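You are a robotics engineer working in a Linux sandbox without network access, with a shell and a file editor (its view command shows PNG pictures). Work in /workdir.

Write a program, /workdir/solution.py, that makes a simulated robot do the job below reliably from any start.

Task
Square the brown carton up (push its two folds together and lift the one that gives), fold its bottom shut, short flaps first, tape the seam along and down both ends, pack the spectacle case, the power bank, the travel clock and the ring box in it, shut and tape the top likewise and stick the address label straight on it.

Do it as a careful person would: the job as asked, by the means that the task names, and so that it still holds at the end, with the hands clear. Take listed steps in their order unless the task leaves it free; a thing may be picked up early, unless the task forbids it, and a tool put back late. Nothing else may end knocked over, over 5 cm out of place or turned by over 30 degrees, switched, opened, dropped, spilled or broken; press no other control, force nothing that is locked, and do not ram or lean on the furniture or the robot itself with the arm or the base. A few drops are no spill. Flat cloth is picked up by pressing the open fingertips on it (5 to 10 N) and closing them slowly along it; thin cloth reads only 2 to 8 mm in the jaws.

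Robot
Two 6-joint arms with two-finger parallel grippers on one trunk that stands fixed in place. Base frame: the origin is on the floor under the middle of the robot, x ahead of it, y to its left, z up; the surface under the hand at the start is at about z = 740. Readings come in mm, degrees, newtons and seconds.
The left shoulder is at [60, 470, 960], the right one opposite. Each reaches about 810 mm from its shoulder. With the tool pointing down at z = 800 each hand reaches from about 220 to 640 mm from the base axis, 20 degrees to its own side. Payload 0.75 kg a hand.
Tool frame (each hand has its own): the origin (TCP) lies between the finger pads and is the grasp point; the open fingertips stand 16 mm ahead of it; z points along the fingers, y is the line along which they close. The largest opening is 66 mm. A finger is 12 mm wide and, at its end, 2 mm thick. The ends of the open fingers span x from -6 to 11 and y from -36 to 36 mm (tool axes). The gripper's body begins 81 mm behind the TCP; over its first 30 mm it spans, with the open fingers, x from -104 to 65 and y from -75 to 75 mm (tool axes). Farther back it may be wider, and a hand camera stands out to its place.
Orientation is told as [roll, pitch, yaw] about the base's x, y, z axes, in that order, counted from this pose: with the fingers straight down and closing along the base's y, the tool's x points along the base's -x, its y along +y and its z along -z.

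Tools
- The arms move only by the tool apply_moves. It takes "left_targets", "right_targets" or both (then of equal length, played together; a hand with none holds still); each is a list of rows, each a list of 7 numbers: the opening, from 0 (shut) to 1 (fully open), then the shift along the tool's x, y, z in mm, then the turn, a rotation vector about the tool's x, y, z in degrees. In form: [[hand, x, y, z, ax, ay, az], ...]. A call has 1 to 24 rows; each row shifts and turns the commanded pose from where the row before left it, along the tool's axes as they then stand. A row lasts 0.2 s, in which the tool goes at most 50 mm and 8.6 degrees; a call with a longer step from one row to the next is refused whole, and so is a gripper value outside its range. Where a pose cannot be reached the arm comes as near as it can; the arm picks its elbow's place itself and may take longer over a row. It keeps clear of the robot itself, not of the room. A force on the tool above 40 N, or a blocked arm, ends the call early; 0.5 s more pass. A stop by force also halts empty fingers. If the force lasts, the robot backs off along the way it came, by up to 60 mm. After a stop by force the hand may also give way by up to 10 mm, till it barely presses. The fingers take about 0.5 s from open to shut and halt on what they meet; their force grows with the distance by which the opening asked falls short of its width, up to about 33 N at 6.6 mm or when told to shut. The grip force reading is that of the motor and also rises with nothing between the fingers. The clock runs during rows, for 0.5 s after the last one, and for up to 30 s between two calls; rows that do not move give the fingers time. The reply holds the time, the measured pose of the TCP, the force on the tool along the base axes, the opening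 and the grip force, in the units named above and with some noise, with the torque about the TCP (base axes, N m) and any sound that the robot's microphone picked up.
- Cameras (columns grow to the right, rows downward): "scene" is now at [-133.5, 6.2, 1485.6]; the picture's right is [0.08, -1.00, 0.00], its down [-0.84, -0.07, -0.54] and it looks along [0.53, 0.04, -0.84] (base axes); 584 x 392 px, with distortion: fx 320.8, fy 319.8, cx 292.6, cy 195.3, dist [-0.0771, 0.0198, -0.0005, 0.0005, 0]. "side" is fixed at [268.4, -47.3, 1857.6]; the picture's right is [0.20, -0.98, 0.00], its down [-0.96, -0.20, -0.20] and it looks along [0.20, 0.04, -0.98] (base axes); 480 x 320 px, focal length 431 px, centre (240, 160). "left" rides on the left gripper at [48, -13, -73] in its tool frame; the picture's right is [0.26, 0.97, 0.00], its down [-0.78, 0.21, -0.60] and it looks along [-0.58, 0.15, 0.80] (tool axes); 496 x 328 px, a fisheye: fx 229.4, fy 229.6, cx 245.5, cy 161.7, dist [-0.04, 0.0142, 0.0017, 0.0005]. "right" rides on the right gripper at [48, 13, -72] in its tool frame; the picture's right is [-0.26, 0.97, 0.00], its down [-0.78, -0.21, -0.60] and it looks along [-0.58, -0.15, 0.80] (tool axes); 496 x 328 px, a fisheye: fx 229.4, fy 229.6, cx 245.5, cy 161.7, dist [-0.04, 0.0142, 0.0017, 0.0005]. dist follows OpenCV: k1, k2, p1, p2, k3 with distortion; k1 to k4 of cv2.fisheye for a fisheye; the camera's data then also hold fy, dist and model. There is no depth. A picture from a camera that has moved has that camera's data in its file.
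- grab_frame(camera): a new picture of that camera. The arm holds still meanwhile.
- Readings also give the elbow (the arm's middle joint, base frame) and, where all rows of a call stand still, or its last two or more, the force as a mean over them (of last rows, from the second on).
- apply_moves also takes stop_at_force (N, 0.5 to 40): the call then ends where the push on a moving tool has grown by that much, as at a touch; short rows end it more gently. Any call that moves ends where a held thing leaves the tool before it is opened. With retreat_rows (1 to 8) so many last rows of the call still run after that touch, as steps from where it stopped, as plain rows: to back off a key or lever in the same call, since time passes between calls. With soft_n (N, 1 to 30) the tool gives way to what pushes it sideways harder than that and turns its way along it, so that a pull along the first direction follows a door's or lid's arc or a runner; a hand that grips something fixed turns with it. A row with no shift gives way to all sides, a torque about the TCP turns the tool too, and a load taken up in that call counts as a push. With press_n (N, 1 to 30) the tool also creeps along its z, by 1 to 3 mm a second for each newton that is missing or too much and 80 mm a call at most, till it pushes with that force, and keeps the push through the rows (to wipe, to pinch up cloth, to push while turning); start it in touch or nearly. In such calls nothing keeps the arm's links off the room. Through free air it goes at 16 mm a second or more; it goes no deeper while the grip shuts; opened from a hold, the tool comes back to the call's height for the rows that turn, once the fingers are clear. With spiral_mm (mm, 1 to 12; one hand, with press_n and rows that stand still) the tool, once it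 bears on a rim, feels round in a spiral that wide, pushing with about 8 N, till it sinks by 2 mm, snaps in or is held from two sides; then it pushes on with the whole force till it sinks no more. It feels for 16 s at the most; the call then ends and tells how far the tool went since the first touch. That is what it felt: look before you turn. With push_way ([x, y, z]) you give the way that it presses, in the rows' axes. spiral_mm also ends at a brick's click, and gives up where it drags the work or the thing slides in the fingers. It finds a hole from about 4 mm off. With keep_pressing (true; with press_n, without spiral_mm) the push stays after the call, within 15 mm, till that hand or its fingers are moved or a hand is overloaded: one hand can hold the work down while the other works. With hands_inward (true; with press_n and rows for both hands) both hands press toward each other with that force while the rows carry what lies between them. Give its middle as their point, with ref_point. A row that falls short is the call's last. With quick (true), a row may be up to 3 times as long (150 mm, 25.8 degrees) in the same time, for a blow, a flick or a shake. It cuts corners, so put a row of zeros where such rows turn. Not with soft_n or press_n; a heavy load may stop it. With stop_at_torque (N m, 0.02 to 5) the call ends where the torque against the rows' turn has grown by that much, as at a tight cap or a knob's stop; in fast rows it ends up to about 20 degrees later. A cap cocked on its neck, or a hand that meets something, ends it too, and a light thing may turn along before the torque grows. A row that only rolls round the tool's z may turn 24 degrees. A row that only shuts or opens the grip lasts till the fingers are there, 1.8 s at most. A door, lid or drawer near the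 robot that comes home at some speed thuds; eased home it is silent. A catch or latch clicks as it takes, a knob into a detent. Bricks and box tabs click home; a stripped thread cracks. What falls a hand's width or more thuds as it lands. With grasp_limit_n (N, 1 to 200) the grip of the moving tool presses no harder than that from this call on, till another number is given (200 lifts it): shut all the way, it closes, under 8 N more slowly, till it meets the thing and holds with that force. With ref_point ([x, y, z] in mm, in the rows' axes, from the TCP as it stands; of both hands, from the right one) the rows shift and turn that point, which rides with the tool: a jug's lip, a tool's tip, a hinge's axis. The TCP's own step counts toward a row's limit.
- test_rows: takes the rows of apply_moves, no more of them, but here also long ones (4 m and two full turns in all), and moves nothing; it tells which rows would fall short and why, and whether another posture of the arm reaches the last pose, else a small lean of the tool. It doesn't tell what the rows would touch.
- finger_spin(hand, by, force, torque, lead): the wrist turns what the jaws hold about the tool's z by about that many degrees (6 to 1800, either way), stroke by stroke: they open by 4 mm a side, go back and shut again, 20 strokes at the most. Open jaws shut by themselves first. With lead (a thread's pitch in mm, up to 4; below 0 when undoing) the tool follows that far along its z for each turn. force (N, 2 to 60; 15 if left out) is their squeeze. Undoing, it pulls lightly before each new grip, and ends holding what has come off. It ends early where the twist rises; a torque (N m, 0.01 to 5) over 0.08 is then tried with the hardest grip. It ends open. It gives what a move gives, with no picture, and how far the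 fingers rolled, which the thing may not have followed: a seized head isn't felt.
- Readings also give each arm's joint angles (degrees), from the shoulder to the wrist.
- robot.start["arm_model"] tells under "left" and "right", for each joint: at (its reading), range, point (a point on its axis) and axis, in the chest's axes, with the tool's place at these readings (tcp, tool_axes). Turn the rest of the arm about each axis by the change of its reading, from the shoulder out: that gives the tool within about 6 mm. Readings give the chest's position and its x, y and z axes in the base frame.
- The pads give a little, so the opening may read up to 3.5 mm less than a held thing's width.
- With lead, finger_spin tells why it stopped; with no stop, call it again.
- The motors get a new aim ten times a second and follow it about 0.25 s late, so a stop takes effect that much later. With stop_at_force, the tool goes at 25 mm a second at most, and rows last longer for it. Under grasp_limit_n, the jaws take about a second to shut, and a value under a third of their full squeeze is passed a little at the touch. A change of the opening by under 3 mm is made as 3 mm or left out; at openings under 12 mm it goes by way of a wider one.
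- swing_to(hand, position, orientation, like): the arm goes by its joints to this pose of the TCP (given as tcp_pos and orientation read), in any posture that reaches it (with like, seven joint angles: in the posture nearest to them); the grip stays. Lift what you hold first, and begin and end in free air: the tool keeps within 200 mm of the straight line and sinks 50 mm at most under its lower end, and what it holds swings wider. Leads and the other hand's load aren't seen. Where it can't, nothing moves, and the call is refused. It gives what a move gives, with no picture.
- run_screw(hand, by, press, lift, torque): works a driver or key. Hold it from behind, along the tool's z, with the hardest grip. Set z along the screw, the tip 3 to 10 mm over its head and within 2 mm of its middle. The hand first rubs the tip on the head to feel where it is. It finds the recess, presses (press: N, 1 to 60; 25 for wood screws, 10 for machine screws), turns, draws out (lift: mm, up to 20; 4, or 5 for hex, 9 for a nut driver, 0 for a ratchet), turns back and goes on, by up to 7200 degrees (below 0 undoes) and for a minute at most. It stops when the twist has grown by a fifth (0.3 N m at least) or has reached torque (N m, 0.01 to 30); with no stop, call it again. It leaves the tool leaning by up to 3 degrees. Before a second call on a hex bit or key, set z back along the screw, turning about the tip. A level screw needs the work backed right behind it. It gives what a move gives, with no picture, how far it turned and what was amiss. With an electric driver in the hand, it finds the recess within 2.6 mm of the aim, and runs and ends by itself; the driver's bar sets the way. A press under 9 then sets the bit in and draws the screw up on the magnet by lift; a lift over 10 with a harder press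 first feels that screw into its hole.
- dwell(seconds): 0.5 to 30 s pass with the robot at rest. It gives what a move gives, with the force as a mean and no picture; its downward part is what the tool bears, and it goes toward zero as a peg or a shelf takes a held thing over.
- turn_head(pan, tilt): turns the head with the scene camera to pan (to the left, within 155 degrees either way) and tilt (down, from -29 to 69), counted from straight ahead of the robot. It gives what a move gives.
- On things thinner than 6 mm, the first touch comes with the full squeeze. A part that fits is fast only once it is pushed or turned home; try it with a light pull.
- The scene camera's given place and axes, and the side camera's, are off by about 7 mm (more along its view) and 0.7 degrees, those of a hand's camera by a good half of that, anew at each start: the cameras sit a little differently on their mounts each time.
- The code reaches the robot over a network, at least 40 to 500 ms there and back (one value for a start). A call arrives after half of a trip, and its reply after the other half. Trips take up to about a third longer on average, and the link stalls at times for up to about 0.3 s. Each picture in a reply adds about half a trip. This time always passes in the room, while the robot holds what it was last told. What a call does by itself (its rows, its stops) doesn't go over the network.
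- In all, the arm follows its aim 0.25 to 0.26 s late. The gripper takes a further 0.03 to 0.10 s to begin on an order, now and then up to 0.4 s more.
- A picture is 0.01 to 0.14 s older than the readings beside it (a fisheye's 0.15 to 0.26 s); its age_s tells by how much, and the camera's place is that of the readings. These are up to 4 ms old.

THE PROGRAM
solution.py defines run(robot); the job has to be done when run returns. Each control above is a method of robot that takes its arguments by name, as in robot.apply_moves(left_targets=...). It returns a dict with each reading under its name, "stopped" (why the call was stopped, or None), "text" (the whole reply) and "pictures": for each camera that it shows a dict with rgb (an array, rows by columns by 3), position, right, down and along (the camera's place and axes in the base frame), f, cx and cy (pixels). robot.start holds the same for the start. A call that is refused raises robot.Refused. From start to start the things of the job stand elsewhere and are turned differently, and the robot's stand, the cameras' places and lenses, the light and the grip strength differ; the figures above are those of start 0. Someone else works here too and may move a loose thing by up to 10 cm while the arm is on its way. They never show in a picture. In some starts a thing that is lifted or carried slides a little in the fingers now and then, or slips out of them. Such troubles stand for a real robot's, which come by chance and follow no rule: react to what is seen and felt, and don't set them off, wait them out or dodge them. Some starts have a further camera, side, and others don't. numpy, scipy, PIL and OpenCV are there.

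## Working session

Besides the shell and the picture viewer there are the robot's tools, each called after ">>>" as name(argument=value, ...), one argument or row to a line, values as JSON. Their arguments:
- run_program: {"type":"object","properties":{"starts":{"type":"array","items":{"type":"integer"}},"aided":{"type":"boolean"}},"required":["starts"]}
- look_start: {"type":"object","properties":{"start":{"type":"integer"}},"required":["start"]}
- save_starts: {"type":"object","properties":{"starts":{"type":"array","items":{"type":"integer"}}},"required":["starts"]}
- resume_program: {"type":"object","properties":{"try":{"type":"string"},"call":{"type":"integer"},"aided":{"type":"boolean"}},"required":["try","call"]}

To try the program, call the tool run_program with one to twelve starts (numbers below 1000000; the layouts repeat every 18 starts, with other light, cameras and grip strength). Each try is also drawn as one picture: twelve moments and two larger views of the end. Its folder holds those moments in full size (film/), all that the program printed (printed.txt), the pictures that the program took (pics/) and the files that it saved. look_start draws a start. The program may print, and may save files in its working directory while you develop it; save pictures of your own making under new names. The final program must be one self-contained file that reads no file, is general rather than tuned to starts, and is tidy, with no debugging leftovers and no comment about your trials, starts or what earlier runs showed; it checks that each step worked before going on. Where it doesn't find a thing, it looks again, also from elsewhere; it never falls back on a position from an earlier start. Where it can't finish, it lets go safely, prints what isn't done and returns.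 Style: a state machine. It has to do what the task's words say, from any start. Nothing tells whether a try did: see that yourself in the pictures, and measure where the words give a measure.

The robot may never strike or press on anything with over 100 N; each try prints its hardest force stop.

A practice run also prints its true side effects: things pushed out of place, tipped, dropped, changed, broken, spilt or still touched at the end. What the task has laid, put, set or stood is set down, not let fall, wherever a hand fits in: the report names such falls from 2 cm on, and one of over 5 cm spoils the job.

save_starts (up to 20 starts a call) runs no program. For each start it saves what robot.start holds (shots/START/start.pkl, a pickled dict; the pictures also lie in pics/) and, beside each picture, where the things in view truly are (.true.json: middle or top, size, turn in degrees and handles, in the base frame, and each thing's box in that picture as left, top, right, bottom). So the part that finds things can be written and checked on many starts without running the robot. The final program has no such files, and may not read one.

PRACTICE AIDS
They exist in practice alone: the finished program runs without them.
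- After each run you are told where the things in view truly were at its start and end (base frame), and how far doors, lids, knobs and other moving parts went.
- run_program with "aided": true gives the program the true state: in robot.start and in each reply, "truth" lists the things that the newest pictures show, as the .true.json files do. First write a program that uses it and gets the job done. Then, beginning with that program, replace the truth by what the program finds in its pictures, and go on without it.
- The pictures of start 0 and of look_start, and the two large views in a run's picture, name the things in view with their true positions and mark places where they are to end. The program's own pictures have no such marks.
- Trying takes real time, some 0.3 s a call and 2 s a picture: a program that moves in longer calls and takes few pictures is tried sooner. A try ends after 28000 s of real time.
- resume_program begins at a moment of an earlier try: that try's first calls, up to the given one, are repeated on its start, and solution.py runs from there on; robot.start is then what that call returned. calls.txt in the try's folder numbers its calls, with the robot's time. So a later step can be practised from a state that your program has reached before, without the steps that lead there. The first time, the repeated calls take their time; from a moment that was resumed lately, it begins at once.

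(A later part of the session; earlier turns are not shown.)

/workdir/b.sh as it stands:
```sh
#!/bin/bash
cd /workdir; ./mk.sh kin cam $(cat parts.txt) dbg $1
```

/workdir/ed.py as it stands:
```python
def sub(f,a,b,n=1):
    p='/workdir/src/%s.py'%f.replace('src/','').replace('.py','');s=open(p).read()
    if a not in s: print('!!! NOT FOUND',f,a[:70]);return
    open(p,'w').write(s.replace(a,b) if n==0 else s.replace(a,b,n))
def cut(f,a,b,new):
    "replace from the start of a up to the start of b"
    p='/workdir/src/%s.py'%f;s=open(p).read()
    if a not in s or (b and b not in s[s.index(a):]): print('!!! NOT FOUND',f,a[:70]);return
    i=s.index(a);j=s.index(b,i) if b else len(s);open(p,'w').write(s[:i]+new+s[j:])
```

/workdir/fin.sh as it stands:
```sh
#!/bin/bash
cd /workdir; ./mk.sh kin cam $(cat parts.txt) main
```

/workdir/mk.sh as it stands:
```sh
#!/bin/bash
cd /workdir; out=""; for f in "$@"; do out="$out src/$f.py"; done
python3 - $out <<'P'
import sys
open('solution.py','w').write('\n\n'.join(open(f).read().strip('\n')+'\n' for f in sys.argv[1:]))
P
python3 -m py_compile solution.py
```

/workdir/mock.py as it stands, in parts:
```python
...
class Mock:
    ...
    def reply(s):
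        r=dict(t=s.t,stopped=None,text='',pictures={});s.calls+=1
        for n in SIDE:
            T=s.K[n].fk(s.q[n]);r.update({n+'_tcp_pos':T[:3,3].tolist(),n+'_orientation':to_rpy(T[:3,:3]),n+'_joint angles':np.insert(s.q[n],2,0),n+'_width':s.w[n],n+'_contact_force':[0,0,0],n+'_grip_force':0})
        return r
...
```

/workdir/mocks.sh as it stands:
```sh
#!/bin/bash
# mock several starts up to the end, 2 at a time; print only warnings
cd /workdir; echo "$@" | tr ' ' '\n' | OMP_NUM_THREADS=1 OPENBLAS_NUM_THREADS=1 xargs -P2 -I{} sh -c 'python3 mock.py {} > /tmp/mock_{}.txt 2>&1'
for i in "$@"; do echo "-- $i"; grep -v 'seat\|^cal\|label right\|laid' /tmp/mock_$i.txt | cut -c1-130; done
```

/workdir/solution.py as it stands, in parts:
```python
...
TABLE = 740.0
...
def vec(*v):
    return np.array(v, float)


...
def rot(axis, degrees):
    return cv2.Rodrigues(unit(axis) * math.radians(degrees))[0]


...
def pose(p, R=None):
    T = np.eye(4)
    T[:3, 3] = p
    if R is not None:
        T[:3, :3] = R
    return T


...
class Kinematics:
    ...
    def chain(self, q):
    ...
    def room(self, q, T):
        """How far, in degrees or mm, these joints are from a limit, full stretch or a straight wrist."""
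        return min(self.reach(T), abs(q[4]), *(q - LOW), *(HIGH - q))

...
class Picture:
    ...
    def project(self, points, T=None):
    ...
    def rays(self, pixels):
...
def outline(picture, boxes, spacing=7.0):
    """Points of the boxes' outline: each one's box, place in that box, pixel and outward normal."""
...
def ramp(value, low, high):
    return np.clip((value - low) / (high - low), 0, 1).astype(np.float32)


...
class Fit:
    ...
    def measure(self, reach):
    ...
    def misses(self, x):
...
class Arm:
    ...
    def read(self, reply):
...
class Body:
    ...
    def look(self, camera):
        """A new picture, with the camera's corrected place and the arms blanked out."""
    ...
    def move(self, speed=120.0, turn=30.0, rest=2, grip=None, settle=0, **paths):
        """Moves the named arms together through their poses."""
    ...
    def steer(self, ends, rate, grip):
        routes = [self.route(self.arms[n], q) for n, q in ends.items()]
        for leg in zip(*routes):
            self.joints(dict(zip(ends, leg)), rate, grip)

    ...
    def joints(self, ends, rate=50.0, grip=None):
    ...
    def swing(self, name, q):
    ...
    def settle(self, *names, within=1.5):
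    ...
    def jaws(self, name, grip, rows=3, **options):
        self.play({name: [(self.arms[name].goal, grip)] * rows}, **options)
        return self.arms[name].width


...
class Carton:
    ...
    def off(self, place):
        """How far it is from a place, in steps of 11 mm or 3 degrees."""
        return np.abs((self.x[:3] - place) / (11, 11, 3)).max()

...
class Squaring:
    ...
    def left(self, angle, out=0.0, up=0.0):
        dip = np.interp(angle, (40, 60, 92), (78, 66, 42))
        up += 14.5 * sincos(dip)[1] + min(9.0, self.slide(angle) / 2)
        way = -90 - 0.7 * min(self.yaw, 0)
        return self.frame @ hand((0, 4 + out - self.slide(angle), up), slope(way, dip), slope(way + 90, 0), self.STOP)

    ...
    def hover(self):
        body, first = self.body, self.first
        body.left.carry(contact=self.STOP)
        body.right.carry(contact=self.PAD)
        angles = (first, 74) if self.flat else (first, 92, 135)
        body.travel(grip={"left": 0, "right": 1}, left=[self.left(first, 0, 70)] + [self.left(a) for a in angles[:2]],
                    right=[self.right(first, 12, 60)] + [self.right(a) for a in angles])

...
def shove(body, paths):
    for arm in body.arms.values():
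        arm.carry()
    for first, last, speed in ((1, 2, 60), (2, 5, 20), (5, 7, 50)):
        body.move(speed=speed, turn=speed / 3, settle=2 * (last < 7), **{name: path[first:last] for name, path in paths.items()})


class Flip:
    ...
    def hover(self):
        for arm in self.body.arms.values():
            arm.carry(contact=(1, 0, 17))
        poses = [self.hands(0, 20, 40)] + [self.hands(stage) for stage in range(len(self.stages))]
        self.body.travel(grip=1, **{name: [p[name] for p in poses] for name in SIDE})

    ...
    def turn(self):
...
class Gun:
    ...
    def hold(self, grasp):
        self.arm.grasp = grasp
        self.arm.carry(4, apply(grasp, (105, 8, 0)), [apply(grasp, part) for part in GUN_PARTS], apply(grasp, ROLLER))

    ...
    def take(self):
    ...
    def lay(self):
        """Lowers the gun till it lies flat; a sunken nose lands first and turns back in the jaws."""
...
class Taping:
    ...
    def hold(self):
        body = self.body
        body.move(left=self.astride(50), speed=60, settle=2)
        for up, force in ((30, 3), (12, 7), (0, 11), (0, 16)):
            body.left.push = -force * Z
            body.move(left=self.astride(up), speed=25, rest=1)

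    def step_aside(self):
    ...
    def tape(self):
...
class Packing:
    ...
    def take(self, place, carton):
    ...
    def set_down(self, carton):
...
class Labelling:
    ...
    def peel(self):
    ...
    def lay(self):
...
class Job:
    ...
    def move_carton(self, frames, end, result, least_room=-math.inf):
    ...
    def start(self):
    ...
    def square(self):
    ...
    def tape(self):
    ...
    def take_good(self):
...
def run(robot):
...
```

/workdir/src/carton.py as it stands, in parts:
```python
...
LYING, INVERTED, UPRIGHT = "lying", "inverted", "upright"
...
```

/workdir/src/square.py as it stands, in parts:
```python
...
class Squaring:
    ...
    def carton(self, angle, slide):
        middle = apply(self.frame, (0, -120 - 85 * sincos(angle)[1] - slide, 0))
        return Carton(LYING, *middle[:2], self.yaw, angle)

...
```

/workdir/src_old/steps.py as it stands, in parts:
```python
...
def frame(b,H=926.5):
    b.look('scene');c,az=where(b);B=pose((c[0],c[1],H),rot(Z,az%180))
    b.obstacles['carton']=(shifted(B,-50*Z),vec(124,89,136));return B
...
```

>>> resume_program(
  try="099_start75",
  call=313,
)

```text
start 75: the program ran to its end; ended at 1273 s after 232 calls; force stops 0; side effects: lost ring box was dropped, not set down; ring box was let fall 5 cm into its place; picture: runs/100_start75/film.png
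truly, at the start (base frame, mm): spectacle case middle [449.0, 235.0, 757.0], turned 16.0 degrees; brown carton inside top [455.0, 16.0, 828.0], turned -94.0 degrees; power bank middle [585.0, 333.0, 751.0], turned -65.0 degrees; travel clock middle [317.0, 258.0, 753.0], turned 83.0 degrees; ring box middle [486.0, 355.0, 757.0], turned -104.0 degrees; address label middle [644.0, -387.0, 815.0], turned -86.0 degrees; brown carton back bottom flap middle [395.0, -150.0, 752.0], turned to 0.0 degrees (shut 90.0, open 0.0); brown carton front bottom flap middle [406.0, 19.0, 742.0], turned to 0.0 degrees (shut 90.0, open 0.0); brown carton left bottom flap middle [412.0, 54.0, 749.0], turned to 0.0 degrees (shut 90.0, open 0.0); brown carton back wall middle [489.0, -156.0, 752.0], turned to 178.0 degrees (shut 90.0, open 0.0); brown carton left wall middle [502.0, 48.0, 749.0], turned to 2.0 degrees (shut 90.0, open 0.0); brown carton back top flap middle [582.0, -163.0, 752.0], turned to 0.0 degrees (shut 90.0, open 0.0); brown carton front top flap middle [593.0, 7.0, 742.0], turned to 0.0 degrees (shut 90.0, open 0.0); brown carton left top flap middle [592.0, 42.0, 749.0], turned to 0.0 degrees (shut 90.0, open 0.0); red tape gun middle [399.0, -410.0, 769.0], turned 44.0 degrees
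truly, at the end (base frame, mm): brown carton middle [363.0, -103.0, 792.0], turned 168.0 degrees; spectacle case middle [366.0, -16.0, 763.0], turned -101.0 degrees; brown carton inside top [380.0, -18.0, 748.0], turned 168.0 degrees; power bank middle [445.0, -30.0, 758.0], turned -12.0 degrees; travel clock middle [308.0, -2.0, 760.0], turned 169.0 degrees; ring box middle [413.0, -22.0, 791.0], turned 169.0 degrees; address label middle [644.0, -387.0, 815.0], turned -86.0 degrees; brown carton back top flap middle [398.0, 66.0, 886.0], turned to 0.7 degrees (shut 90.0, open 0.0); brown carton front top flap middle [363.0, -103.0, 886.0], turned to 0.6 degrees (shut 90.0, open 0.0); brown carton right top flap middle [261.0, 6.0, 882.0], turned to 0.0 degrees (shut 90.0, open 0.0); brown carton left top flap middle [500.0, -43.0, 882.0], turned to -0.0 degrees (shut 90.0, open 0.0); brown carton back wall middle [398.0, 67.0, 792.0], turned to 89.9 degrees (shut 90.0, open 0.0); brown carton right wall middle [261.0, 6.0, 792.0], turned to 90.1 degrees (shut 90.0, open 0.0); brown carton left wall middle [500.0, -43.0, 792.0], turned to 90.1 degrees (shut 90.0, open 0.0); brown carton back bottom flap middle [390.0, 24.0, 742.0], turned to 90.0 degrees (shut 90.0, open 0.0); brown carton right bottom flap middle [303.0, -3.0, 745.0], turned to 89.8 degrees (shut 90.0, open 0.0)
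truly, parts that move: brown carton back bottom flap turns from 90 (shut) to 0 (open) degrees: 0 at the start, 0 to 90.4 on the way, 90 at the end; brown carton front bottom flap turns from 90 (shut) to 0 (open) degrees: 0 at the start, 0 to 90.4 on the way, 90.1 at the end; brown carton left bottom flap turns from 90 (shut) to 0 (open) degrees: 0 at the start, -0.5 to 147 on the way, 89.8 at the end; brown carton back wall turns from 90 (shut) to 0 (open) degrees: 178 at the start, 45.1 to 178 on the way, 89.9 at the end; brown carton left wall turns from 90 (shut) to 0 (open) degrees: 2 at the start, 2 to 134.9 on the way, 90.1 at the end; brown carton back top flap turns from 90 (shut) to 0 (open) degrees: 0 at the start, 0 to 2.2 on the way, 0.7 at the end; brown carton front top flap turns from 90 (shut) to 0 (open) degrees: 0 at the start, -0.8 to 1.1 on the way, 0.6 at the end; brown carton left top flap turns from 90 (shut) to 0 (open) degrees: 0 at the start, 0 to 0 on the way, -0 at the end
resumed 099_start75/k_take_good_313.pkl 1.4
[378. -12. 169.  91.   3.   0.   1.  -1.] [380. -14. 169.  91.   3.  -0.   0.  -0.]
   !! 339 heard: thud
dropped spectacle case 340
FAILED stow: the spectacle case is not in the hand 343
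   !! 405 heard: thud
dropped power bank 406
FAILED stow: the power bank is not in the hand 410
   !! 474 heard: thud
dropped travel clock 475
FAILED stow: the travel clock is not in the hand 478
dropped ring box 543
FAILED stow: the ring box is not in the hand 545
stow ['pack the ring box', 'fold the top shut', 'tape the top', 'stick the label on straight']
```

```bash
cd /workdir && python3 - <<'EOF'
from ed import sub
sub('job','''        side = "bottom" if self.carton.stance == INVERTED else "top"
        self.undone = [other for other in self.undone if other != step.format(side)]
''','''        """Ticks a step off; the next one has all its tries before it."""
        step = step.format("bottom" if self.carton.stance == INVERTED else "top")
        if step in self.undone:
            self.undone.remove(step)
            self.visits.clear()
            self.mishaps.clear()
''')
sub('e49',"dropped=set()","dropped=set();j.mishaps.clear()")
sub('e49',"blind=[1]","blind=[]")
EOF
./b.sh e49; ls runs/100_start75/k_*
```

```text
runs/100_start75/k_stow_337.pkl
runs/100_start75/k_stow_366.pkl
runs/100_start75/k_stow_403.pkl
runs/100_start75/k_stow_436.pkl
runs/100_start75/k_stow_472.pkl
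runs/100_start75/k_stow_499.pkl
runs/100_start75/k_stow_536.pkl
runs/100_start75/k_take_good_382.pkl
runs/100_start75/k_take_good_454.pkl
runs/100_start75/k_take_good_514.pkl
```

>>> resume_program(
  try="100_start75",
  call=536,
)

```text
start 75: the program ran to its end; ended at 1337 s after 37 calls; force stops 0; side effects: ring box was let fall 5 cm into its place; picture: runs/101_start75/film.png
truly, at the start (base frame, mm): spectacle case middle [449.0, 235.0, 757.0], turned 16.0 degrees; brown carton inside top [455.0, 16.0, 828.0], turned -94.0 degrees; power bank middle [585.0, 333.0, 751.0], turned -65.0 degrees; travel clock middle [317.0, 258.0, 753.0], turned 83.0 degrees; ring box middle [486.0, 355.0, 757.0], turned -104.0 degrees; address label middle [644.0, -387.0, 815.0], turned -86.0 degrees; brown carton back bottom flap middle [395.0, -150.0, 752.0], turned to 0.0 degrees (shut 90.0, open 0.0); brown carton front bottom flap middle [406.0, 19.0, 742.0], turned to 0.0 degrees (shut 90.0, open 0.0); brown carton left bottom flap middle [412.0, 54.0, 749.0], turned to 0.0 degrees (shut 90.0, open 0.0); brown carton back wall middle [489.0, -156.0, 752.0], turned to 178.0 degrees (shut 90.0, open 0.0); brown carton left wall middle [502.0, 48.0, 749.0], turned to 2.0 degrees (shut 90.0, open 0.0); brown carton back top flap middle [582.0, -163.0, 752.0], turned to 0.0 degrees (shut 90.0, open 0.0); brown carton front top flap middle [593.0, 7.0, 742.0], turned to 0.0 degrees (shut 90.0, open 0.0); brown carton left top flap middle [592.0, 42.0, 749.0], turned to 0.0 degrees (shut 90.0, open 0.0); red tape gun middle [399.0, -410.0, 769.0], turned 44.0 degrees
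truly, at the end (base frame, mm): brown carton middle [363.0, -103.0, 792.0], turned 168.0 degrees; spectacle case middle [366.0, -16.0, 763.0], turned -101.0 degrees; brown carton inside top [380.0, -18.0, 748.0], turned 168.0 degrees; power bank middle [445.0, -30.0, 758.0], turned -12.0 degrees; travel clock middle [308.0, -2.0, 760.0], turned 169.0 degrees; ring box middle [376.0, -14.0, 796.0], turned 168.0 degrees; address label middle [644.0, -387.0, 815.0], turned -86.0 degrees
truly, parts that move: brown carton back bottom flap turns from 90 (shut) to 0 (open) degrees: 0 at the start, 0 to 90.1 on the way, 90 at the end; brown carton front bottom flap turns from 90 (shut) to 0 (open) degrees: 0 at the start, 0 to 90.1 on the way, 90.1 at the end; brown carton left bottom flap turns from 90 (shut) to 0 (open) degrees: 0 at the start, 0 to 89.8 on the way, 89.8 at the end; brown carton back wall turns from 90 (shut) to 0 (open) degrees: 178 at the start, 89.9 to 178 on the way, 89.9 at the end; brown carton left wall turns from 90 (shut) to 0 (open) degrees: 2 at the start, 2 to 90.1 on the way, 90.1 at the end; brown carton back top flap turns from 90 (shut) to 0 (open) degrees: 0 at the start, 0 to 0.7 on the way, 0.7 at the end; brown carton front top flap turns from 90 (shut) to 0 (open) degrees: 0 at the start, 0 to 0.6 on the way, 0.6 at the end; brown carton left top flap turns from 90 (shut) to 0 (open) degrees: 0 at the start, 0 to 0 on the way, -0 at the end
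resumed 100_start75/k_stow_536.pkl 0.5
[377. -11. 169.  93.   4.  -6.   0.  -1.] [377. -11. 169.  93.   4.  -6.   1.  -1.]
dropped ring box 546
FAILED stow: the ring box is not in the hand 548
fold_short ['fold the top shut', 'tape the top', 'stick the label on straight']
```

```bash
cd /workdir && ./fin.sh && awk 'length>120{print FNR": "$0}' solution.py; python3 - <<'EOF'
import ast,re
s=open('/workdir/solution.py').read();t=ast.parse(s)
names=[n.name for n in ast.walk(t) if isinstance(n,(ast.FunctionDef,ast.ClassDef))]+[x.id for n in t.body if isinstance(n,ast.Assign) for g in n.targets for x in ast.walk(g) if isinstance(x,ast.Name)]
print('unused',[n for n in set(names) if len(re.findall(r'\b%s\b'%n,s))<2])
attrs={n.attr for n in ast.walk(t) if isinstance(n,ast.Attribute) and isinstance(n.ctx,ast.Store)}
print('attrs never read',[a for a in attrs if not any(isinstance(n,ast.Attribute) and n.attr==a and isinstance(n.ctx,ast.Load) for n in ast.walk(t))])
for f in ast.walk(t):
    if isinstance(f,ast.FunctionDef):
        st={n.id for n in ast.walk(f) if isinstance(n,ast.Name) and isinstance(n.ctx,ast.Store)}|{a.arg for a in f.args.args};ld={n.id for n in ast.walk(f) if isinstance(n,ast.Name) and isinstance(n.ctx,ast.Load)}
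        u=st-ld-{'_','self'}
        if u: print(f.name,u)
print('no doc',[n.name for n in ast.walk(t) if isinstance(n,(ast.FunctionDef,ast.ClassDef)) and not ast.get_docstring(n) and n.end_lineno-n.lineno>7])
EOF
grep -n "#" solution.py
```

```text
1085:     body.move(left=[way.left(angle, 3, 10), way.left(angle, 10, 70)], right=[way.right(angle, 20), way.right(angle, 20, 60)])
1151:         frames.append(pose((*middle, TABLE + 89 + rise), rot(Z, heading) @ rot(Y, 90 * share) @ np.column_stack([Y, Z, X])))
1205:         body.move(speed=speed, turn=speed / 3, settle=2 * (last < 7), **{name: path[first:last] for name, path in paths.items()})
1331:     return [(picture, ramp(red + yellow, -0.05, 0.25), *range(11)), (picture, ramp(red, 0.3, 0.55), 0, 1, 2, *range(11, 19))]
unused ['run', 'jacobian']
attrs never read ['force']
blue {'light'}
purple {'light'}
no doc ['run', 'chain', '__init__', 'project', 'rays', '__init__', 'measure', 'misses', '__init__', '__init__', 'joints', 'swing', '__init__', 'turn', 'take', 'tape', 'take', 'set_down', 'peel', '__init__', 'move_carton', 'start', 'square', 'fold_long', 'tape', 'take_good']
14:# ---- Geometry and kinematics ----
193:# ---- Fitting models to pictures ----
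448:# ---- The arms ----
450:# For each joint: its sag for a N m, and its dead band without load and for a N m more.
804:# ---- Calibration on the flat carton ----
920:# ---- The carton and what the hands hold ----
998:# ---- Squaring the carton up ----
1112:# ---- Moving and turning the carton ----
1114:# Where it is put (x, y, yaw): within both arms' reach for folding and taping, for standing up and for packing.
1253:# ---- Folding the flaps ----
1319:# ---- Taping ----
1587:# ---- Packing ----
1737:# ---- Labelling ----
1827:# ---- The state machine ----
1832:    # The state to go on with when one has gone wrong and the hands are empty.
1835:    # Where a state needs the carton, and how exactly, in the steps of Carton.off.
1913:    # The states.
2068:    # When a step has gone wrong.
```

```bash
cd /workdir && cat > /tmp/p5.py <<'EOF'
from ed import sub,cut
def doc(f,head,text,ind=8): sub(f,head+'\n',head+'\n'+' '*ind+'"""'+text+'"""\n')
cut('kin','    def jacobian','    def effort','')
sub('arm','''        self.force = vec(*reply.get(n + "_mean force", reply[n + "_contact_force"]))
''','')
sub('square','''    body.move(left=[way.left(angle, 3, 10), way.left(angle, 10, 70)], right=[way.right(angle, 20), way.right(angle, 20, 60)])''',
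'''    body.move(left=[way.left(angle, 3, 10), way.left(angle, 10, 70)],
              right=[way.right(angle, 20), way.right(angle, 20, 60)])''')
sub('carry','''        frames.append(pose((*middle, TABLE + 89 + rise), rot(Z, heading) @ rot(Y, 90 * share) @ np.column_stack([Y, Z, X])))''',
'''        axes = rot(Z, heading) @ rot(Y, 90 * share) @ np.column_stack([Y, Z, X])
        frames.append(pose((*middle, TABLE + 89 + rise), axes))''')
sub('carry','''        body.move(speed=speed, turn=speed / 3, settle=2 * (last < 7), **{name: path[first:last] for name, path in paths.items()})''',
'''        legs = {name: path[first:last] for name, path in paths.items()}
        body.move(speed=speed, turn=speed / 3, settle=2 * (last < 7), **legs)''')
sub('gun','''    return [(picture, ramp(red + yellow, -0.05, 0.25), *range(11)), (picture, ramp(red, 0.3, 0.55), 0, 1, 2, *range(11, 19))]''',
'''    return [(picture, ramp(red + yellow, -0.05, 0.25), *range(11)),
            (picture, ramp(red, 0.3, 0.55), 0, 1, 2, *range(11, 19))]''')
doc('kin','    def chain(self, q):',"The tool's pose, a point on each joint's axis, and these axes.")
doc('cam','    def project(self, points, T=None):','The pixels of points in the base frame.')
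doc('cam','    def rays(self, pixels):','The directions, in the base frame, in which pixels look.')
doc('see','    def measure(self, reach):','Finds the edges that the views show within so many pixels of the outline.')
doc('see','    def misses(self, x):','By how many pixels the outline misses these edges.')
doc('arm','    def joints(self, ends, rate=50.0, grip=None):','Turns all joints evenly to these angles.')
doc('arm','    def swing(self, name, q):','Swings an arm to these joints, which also makes its command known again.')
doc('arm','    def settle(self, *names, within=1.5):','Trims the commands until the hands are at their poses.')
doc('arm','    def steer(self, ends, rate, grip):','Takes arms to these joints round the obstacles.')
doc('carry','def shove(body, paths):','Closes in on the carton, pushes it along and lets it go.',4)
doc('carry','    def turn(self):','Takes hold of the carton, turns it over, sets it down and lets it go.')
doc('gun','    def take(self):','Picks the gun up; if it lies too near the wall for the working grip, it is first slid away a little.')
doc('gun','GUN_DUMMY','') if 0 else None
doc('tape','    def tape(self):','Up the far end, along the seam, down the near end, where the blade cuts the tape off.')
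doc('tape','    def hold(self):','Presses both long flaps down with the open fingers astride the seam.')
doc('tape','    def step_aside(self):','Takes the left hand out of the way of the gun, on to one flap.')
doc('goods','    def take(self, place, carton):','Picks the thing up the way round that suits its slot, looking on the way down.')
doc('goods','    def hover(self, carton):','Brings the thing over the carton and looks how it sits in the jaws.')
doc('goods','    def set_down(self, carton):','Lowers the thing into its slot; if it catches, it is lifted out to be tried a little aside.')
doc('label','    def peel(self):',"Pinches the label's free end and lifts it off the feeder.")
doc('label','    def lay(self):',"Sets the label's far end on the carton, lowers the rest and draws the fingers out.")
doc('job','    def move_carton(self, frames, end, result, least_room=-math.inf):','Carries the carton through these frames, unless the hands would have too little room.')
doc('job','    def start(self):','Finds the flat carton and calibrates the arms and the cameras on it.')
doc('job','    def square(self):','Works on the lying carton until it is seen to stay square.')
doc('job','    def take_good(self):','Picks the next thing up; one that was lost and is not on the table is looked for in the carton.')
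doc('main','def run(robot):','Runs the states until the job is done or one of them has gone wrong too often.',4)
sub('gun','GUN = (','''# The gun as boxes, x from the handle's middle to its nose: the handle, the roll of tape and the roll's hub.
GUN = (''')
sub('tape','''    COURSE = (''','''    # The roller's way in the rim's frame as x, z and the handle's lean, to choose the arm's posture by.
    COURSE = (''')
sub('carry','''    STAGES = ((0, 0, 0)''','''    # The turn so far, the share of the way to the packing place and the rise.
    STAGES = ((0, 0, 0)''')
sub('fold','''    STAGES, HOLD = ((2, 0), (50, 3)''','''    # The flaps' angles with the forces that they take, and for how many seconds they are held at the last one.
    STAGES, HOLD = ((2, 0), (50, 3)''')
sub('cal','LOOKOUTS = [','''# Joint angles from which a hand's camera overlooks the middle of the table.
LOOKOUTS = [''')
sub('cal','PLAN = np','''# A grid of x and y over the table.
PLAN = np''')
sub('goods','''    """A thing to pack: its shape, the colour that tells it, how it is held and its slot in the carton."""''',
'''    """A thing to pack: its shape, the colour that tells it, how it is held and its slot in the carton.

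    The hold is the grip's place along it, its height, tilt and flip; the slot is x, height and yaw.
    """''')
EOF
python3 /tmp/p5.py && ./fin.sh && awk 'length>120{print FNR": "$0}' solution.py; sed -n '/^class Taping/,/^def shows_tape/p' solution.py | head -60; sed -n '/^def crack/,/^# ---- Moving/p' solution.py
```

```text
class Taping:
    """The left hand keeps the flaps and the carton down while the right one rolls the gun along the seam."""

    WALL = 136.5
    # The roller's way in the rim's frame as x, z and the handle's lean, to choose the arm's posture by.
    COURSE = ((-168, -30, -25), (-146, -52, -38), (-136, 4, -38), (-113, 20, 5), (120, 13, 12), (134, 1, 60),
              (136, -54, 60), (165, -52, 30), (175, 40, 10))

    def __init__(self, body, carton, gun):
        self.body, self.rim, self.gun, self.width = body, carton.rim, gun, body.right.width

    def at(self, x, z, lean):
        return gun_at(self.rim, x, z, lean) @ inv(self.body.right.grasp)

    def astride(self, up):
        return self.rim @ hand((78, 0, 4.5 + up), slope(180, 70), -Y)

    def beside(self, up):
        return self.rim @ hand((52, -68 - 0.3 * up, 4.5 + up), slope(100, 67), slope(10, 0))

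    def along(self, x, z):
        return self.rim[:3, :3] @ vec(x, 0, z)

    def lean(self, side, leans):
        """The first of these leans at an end wall that leaves the arm some reach."""
        for lean in leans:
            if self.body.right.kin.reach(self.at(side * self.WALL, 0, lean)) > 14:
                break
        return lean

    def hover(self):
        body = self.body
        body.left.carry()
        body.travel(rate=35, right=[self.at(*place) for place in self.COURSE])
        if abs(self.gun.droop()) > 20:
            raise Failed("the tape gun has turned in the hand")
        self.width = body.right.width
        body.travel(grip={"left": 1}, left=[self.astride(75), self.astride(0)])

    def hold(self):
        """Presses both long flaps down with the open fingers astride the seam."""
        body = self.body
        body.move(left=self.astride(50), speed=60, settle=2)
        for up, force in ((30, 3), (12, 7), (0, 11), (0, 16)):
            body.left.push = -force * Z
            body.move(left=self.astride(up), speed=25, rest=1)

    def step_aside(self):
        """Takes the left hand out of the way of the gun, on to one flap."""
        body = self.body
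        body.left.push = np.zeros(3)
        between = shifted(self.astride(40), self.rim[:3, :3] @ (20, -90, 0))
        body.move(left=[self.astride(0), self.astride(25), between, self.beside(35), self.beside(8)], speed=70, turn=40)
        body.move(left=self.beside(0), speed=10, rest=0)
        body.left.push = -15 * Z
        body.move(left=self.beside(0), rest=4)

    def pried(self):
        """By how much the gun, twisting under a push on its roller, has pried the jaws apart."""
        return max(0.0, self.body.right.width - self.width)
def crack(body, way):
    """Pushes the flat carton's folds together and lifts the right one until the creases keep it ajar."""
    way.seize()
    way.squeeze(way.first, 8)
    way.squeeze(way.first, 19)
    span = way.span()
    way.squeeze(13, 20)
    way.squeeze(24, 18)
    if span - way.span() > 4:
        for angle, force in ((34, 13), (45, 10), (60, 8), (74, 7)):
            way.squeeze(angle, force)
        body.wait(5)
        ease = (55, 4), (35, 2), (22, 0)
    else:
        ease = (13, 12), (way.first, 8), (way.first, 0)
    for angle, force in ease:
        way.squeeze(angle, force, 0)
    body.left.push = body.right.push = np.zeros(3)
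    body.move(left=[way.left(angle, 3, 10), way.left(angle, 10, 70)],
              right=[way.right(angle, 20), way.right(angle, 20, 60)])
    return way.carton(angle, 0)


def bend(body, way):
    """Raises the folds, shifts the carton off the things beside it and bends it on until it stays square."""
    left, right = body.left, body.right
    way.seize()
    for angle in np.linspace(way.first, 91, 7):
        way.squeeze(angle, np.interp(angle, (20, 70), (10, 6)), 2 * (angle < 45))
    right.push, left.push = 5 * way.across - 19 * Z, -3 * way.across
    body.move(left=left.goal, right=way.right(92), turn=15, rest=3)
    left.push = np.zeros(3)
    body.move(left=[way.left(92, 20, 30), way.left(92, 50, 200)])
    body.obstacles["carton"] = way.carton(92, way.shift).bounds()
    body.withdraw("left")
    for angle in (100, 110, 120, 130, 136):
        right.push = np.interp(angle, (100, 130), (18, 7)) * (0.3 * way.across - Z)
        body.move(right=way.right(angle), speed=40, rest=2 * (angle > 135))
    body.wait(15)
    right.push = 2 * way.across - 5 * Z
    body.move(right=[way.right(angle) for angle in (120, 105)], speed=50, rest=0)
    right.push = np.zeros(3)
    body.move(right=[way.right(90, 0, 3), way.right(80, 10, 8), way.right(80, 20, 80)], speed=40)
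    return way.carton(83, way.shift)


# ---- Moving and turning the carton ----
```

```bash
cd /workdir && for f in kin cam see arm cal carton square carry fold gun tape goods label; do diff src_bak4/$f.py src/$f.py | grep '^[<>]' | grep -v '"""\|^> *#\|^[<>] *$\|note(\|rep(\|print' | cut -c1-150 | sed "s/^/$f /"; done | grep -v "^square\|^kin\|^cam" | head -120; ./b.sh whole; ./mocks.sh 12 15; ./fin.sh; md5sum solution.py
```

```text
see > FLAP_INSET = (1.0, 4.0)
see < FLAP_INSET = (1.0, 4.0)
see <     keep = picture.shows(pixel) & (world[:, 2] > 738)
see >     keep = picture.shows(pixel) & (world[:, 2] > TABLE - 2)
see <         self.doubt = spread * np.sqrt(np.diag(np.linalg.inv(H)))
see <         self.errors = self.misses(self.x)
see <         self.agreed = int((np.abs(self.errors) < 1.2).sum())
see >         self.agreed = int((np.abs(self.misses(self.x)) < 1.2).sum())
arm <         self.force = vec(*reply.get(n + "_mean force", reply[n + "_contact_force"]))
arm <         if goal.ndim == 1:
arm <             q, short, goal = goal, 0, self.kin.fk(goal)
arm <         else:
arm <             q, short = self.kin.ik(goal, self.q_goal)
arm <         self.warned = short > 1 or (q < LOW).any() or (q > HIGH).any()
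arm >         q, goal = (goal, self.kin.fk(goal)) if goal.ndim == 1 else (self.kin.ik(goal, self.q_goal)[0], goal)
arm <         self.travel(grip={name: 1}, **{name: max(poses, key=lambda T: min(self.rate(name, [T], ()), 20) - T[2, 2])})
arm >         best = max(poses, key=lambda T: min(self.rate(name, [T], ()), 20) - T[2, 2])
arm >         self.travel(grip=None if self.arms[name].held else 1, **{name: best})
arm <     def seek(self, what, name, see):
arm >     def seek(self, what, see, name, lookouts=None):
arm <         for x, y in ((300, 380), (420, 250), (420, 480)):
arm >         own_side = [(vec(x, y * SIDE[name], 1180), vec(x + 120, y * SIDE[name], TABLE))
arm >                     for x, y in ((300, 380), (420, 250), (420, 480))]
arm >         for eye, target in lookouts or own_side:
arm <                 found = see(self.peer(name, vec(x, y * SIDE[name], 1180), (x + 120, y * SIDE[name], 740)))
arm >                 found = see(self.peer(name, eye, target))
arm >                 self.withdraw(name)
arm <             ends[n], room = (path[0], 90) if path[0].ndim == 1 else arm.kin.plan(path, arm.q_goal)
arm >             ends[n] = path[0] if path[0].ndim == 1 else arm.kin.plan(path, arm.q_goal)[0]
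arm <         way = max(ways, key=lambda w: min(spare(a, b) for a, b in zip((start,) + w, w)))
arm <         tight(self, arm, (start,) + way, spare)
arm <         return way
arm >         return max(ways, key=lambda w: min(spare(a, b) for a, b in zip((start,) + w, w)))
arm <     def clearance(self, arm, q, ignore=(), floor=740):
arm >     def clearance(self, arm, q, ignore=(), floor=TABLE):
cal < TABLE = 740.0
carton >         return (np.abs((PLAN - self.middle[:2]) @ self.frame[:2, :2]) < (120, 85)).all(2)
carton < def see_carton(body, guesses, shear=3.0, flaps=1.0):
carton <     view, fits = card_view(body, body.look("scene")), []
carton > def see_carton(body, picture, guesses, shear=3.0, flaps=1.0, least=0.45):
carton >     view, fits = card_view(body, picture), []
carton <     if fit.share < 0.45:
carton <         raise Failed("the carton is not where it should be")
carton <     carton = Carton(stance, *fit.x)
carton <     body.obstacles["carton"] = carton.bounds()
carton <     return carton
carton >     return Carton(stance, *fit.x) if fit.share > least else None
carry <                 options.append((min(body.rate(name, path), 20) - (lean / 14) ** 2, path, lean, flip))
carry <         room, paths[name], *rest = max(options, key=lambda option: option[0])
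carry <         rooms.append((round(room), *rest))
carry <     return paths, min(rooms)[0]
carry >                 options.append((min(body.rate(name, path), 20) - (lean / 14) ** 2, path))
carry >         room, paths[name] = max(options, key=lambda option: option[0])
carry >         rooms.append(round(room))
carry >     return paths, min(rooms)
carry <         frames.append(pose((*middle, TABLE + 89 + rise), rot(Z, heading) @ rot(Y, 90 * share) @ np.column_stack([Y, Z, X])))
carry >         axes = rot(Z, heading) @ rot(Y, 90 * share) @ np.column_stack([Y, Z, X])
carry >         frames.append(pose((*middle, TABLE + 89 + rise), axes))
carry <         body.move(speed=speed, turn=speed / 3, settle=2 * (last < 7), **{name: path[first:last] for name, path in paths.items()})
carry >         legs = {name: path[first:last] for name, path in paths.items()}
carry >         body.move(speed=speed, turn=speed / 3, settle=2 * (last < 7), **legs)
carry <     def turn(self, rep):
carry >     def turn(self):
carry >         self.press(0, 13, rest=4)
carry >             self.press(stage, 13, speed=50, turn=25, rest=0)
carry >         self.press(last, 13, speed=10)
fold <     def fold(self, rep):
fold >     def fold(self):
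fold >             body.move(speed=45, rest=1, **self.arc(done, angle))
fold >         body.wait(self.HOLD)
gun <     return [(picture, ramp(red + yellow, -0.05, 0.25), *range(11)), (picture, ramp(red, 0.3, 0.55), 0, 1, 2, *range(11, 19))]
gun >     return [(picture, ramp(red + yellow, -0.05, 0.25), *range(11)),
gun >             (picture, ramp(red, 0.3, 0.55), 0, 1, 2, *range(11, 19))]
gun <         self.home, self.taken = None, False
gun >         self.home, self.taken, self.away = None, False, False
gun <         body, place = self.body, self.body.seek("tape gun", "right", lambda picture: see_gun(self.body, picture))
gun >         body = self.body
gun >         place = body.seek("tape gun", lambda picture: see_gun(body, picture), "right")
gun >         shift = self.off_wall(gun_lying(*place) @ self.grip(self.TILT))
gun <         if self.home is None or np.linalg.norm(place - self.home) > 25:
gun >         if self.home is None or not self.away and np.linalg.norm(place - self.home) > 25:
gun <         self.taken, grip = True, self.arm.goal
gun >         self.taken, self.away, grip = True, True, self.arm.goal
gun >         self.away = False
goods >     The hold is the grip's place along it, its height, tilt and flip; the slot is x, height and yaw.
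goods < def see_good(body, good, picture, near=None):
goods <     views = good.views(body, picture)
goods <     allowed = ON_TABLE if near is None else np.linalg.norm(PLAN - near[:2], axis=2) < 125
goods <     *start, contrast = locate(views[0], good.boxes[:1], TABLE + 1.5 * good.half[2], range(0, good.turns[1], 10), allowed)
goods > def see_good(body, good, picture, area):
goods >     views, yaws = good.views(body, picture), range(0, good.turns[1], 10)
goods >     *start, contrast = locate(views[0], good.boxes[:1], TABLE + 1.5 * good.half[2], yaws, area)
goods <     if near is not None:
goods <         fit.x[2] = near[2] + wrap(fit.x[2] - near[2], good.turns[1])
goods <         return self.arm.grip == 0 and abs(self.arm.width - 2 * self.good.half[1]) < 6
goods >         return self.arm.grip == 0 and np.abs(self.arm.width - 2 * self.good.half).min() < 6
goods <             seen = see_good(body, good, body.look("left"), place)
goods >             seen = see_good(body, good, body.look("left"), np.linalg.norm(PLAN - place[:2], axis=2) < 125)
goods >             if seen is not None:
goods >                 seen[2] = place[2] + wrap(seen[2] - place[2], good.turns[1])
goods <         self.body.jaws("left", min(1.0, (2 * self.good.half[1] + 10) / OPENING), 4)
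goods >         self.body.jaws("left", min(1.0, (max(self.arm.width, 2 * self.good.half[1]) + 10) / OPENING), 4)
goods >     def fell_into(self, carton):
goods >         picture = self.body.peer("left", shifted(carton.rim, (0, 30, 330))[:3, 3], carton.middle)
label <         place = body.seek("label", "right", lambda picture: see_label(body, picture))
label >         place = body.seek("label", lambda picture: see_label(body, picture), "right")
label >             body.move(right=[shifted(tip, by * Z) for by in (8, -7)], speed=12, rest=3)
-- 12
done
mock done t=1178 calls=561
-- 15
done
mock done t=1214 calls=568
1834ebe56b4ce68265400888caa88a99  solution.py
```

```bash
cd /workdir && md5sum solution.py && wc -l solution.py && ls
```

```text
1834ebe56b4ce68265400888caa88a99  solution.py
2162 solution.py
__pycache__
a1.py
a2.py
a3.py
a4.py
a5.py
a6.py
an1.py
an2.py
an3.py
an4.py
an5.py
an6.py
an7.py
b.sh
c1.py
c2.py
chk.py
design.py
dev.py
ed.py
fin.sh
g1.py
k1.py
k2.py
last.sh
layouts.py
lg.py
lg2.py
lg3.py
m2.py
mk.sh
mock.py
mocks.sh
mont.py
parts.txt
pics
rot.py
runs
shots
sol_099.py
solution.py
src
src_bak1
src_bak2
src_bak3
src_bak4
src_old
start0
t1.py
t2.py
tab.py
tl.sh
tl2.py
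v
vis.py
zoom.py
```

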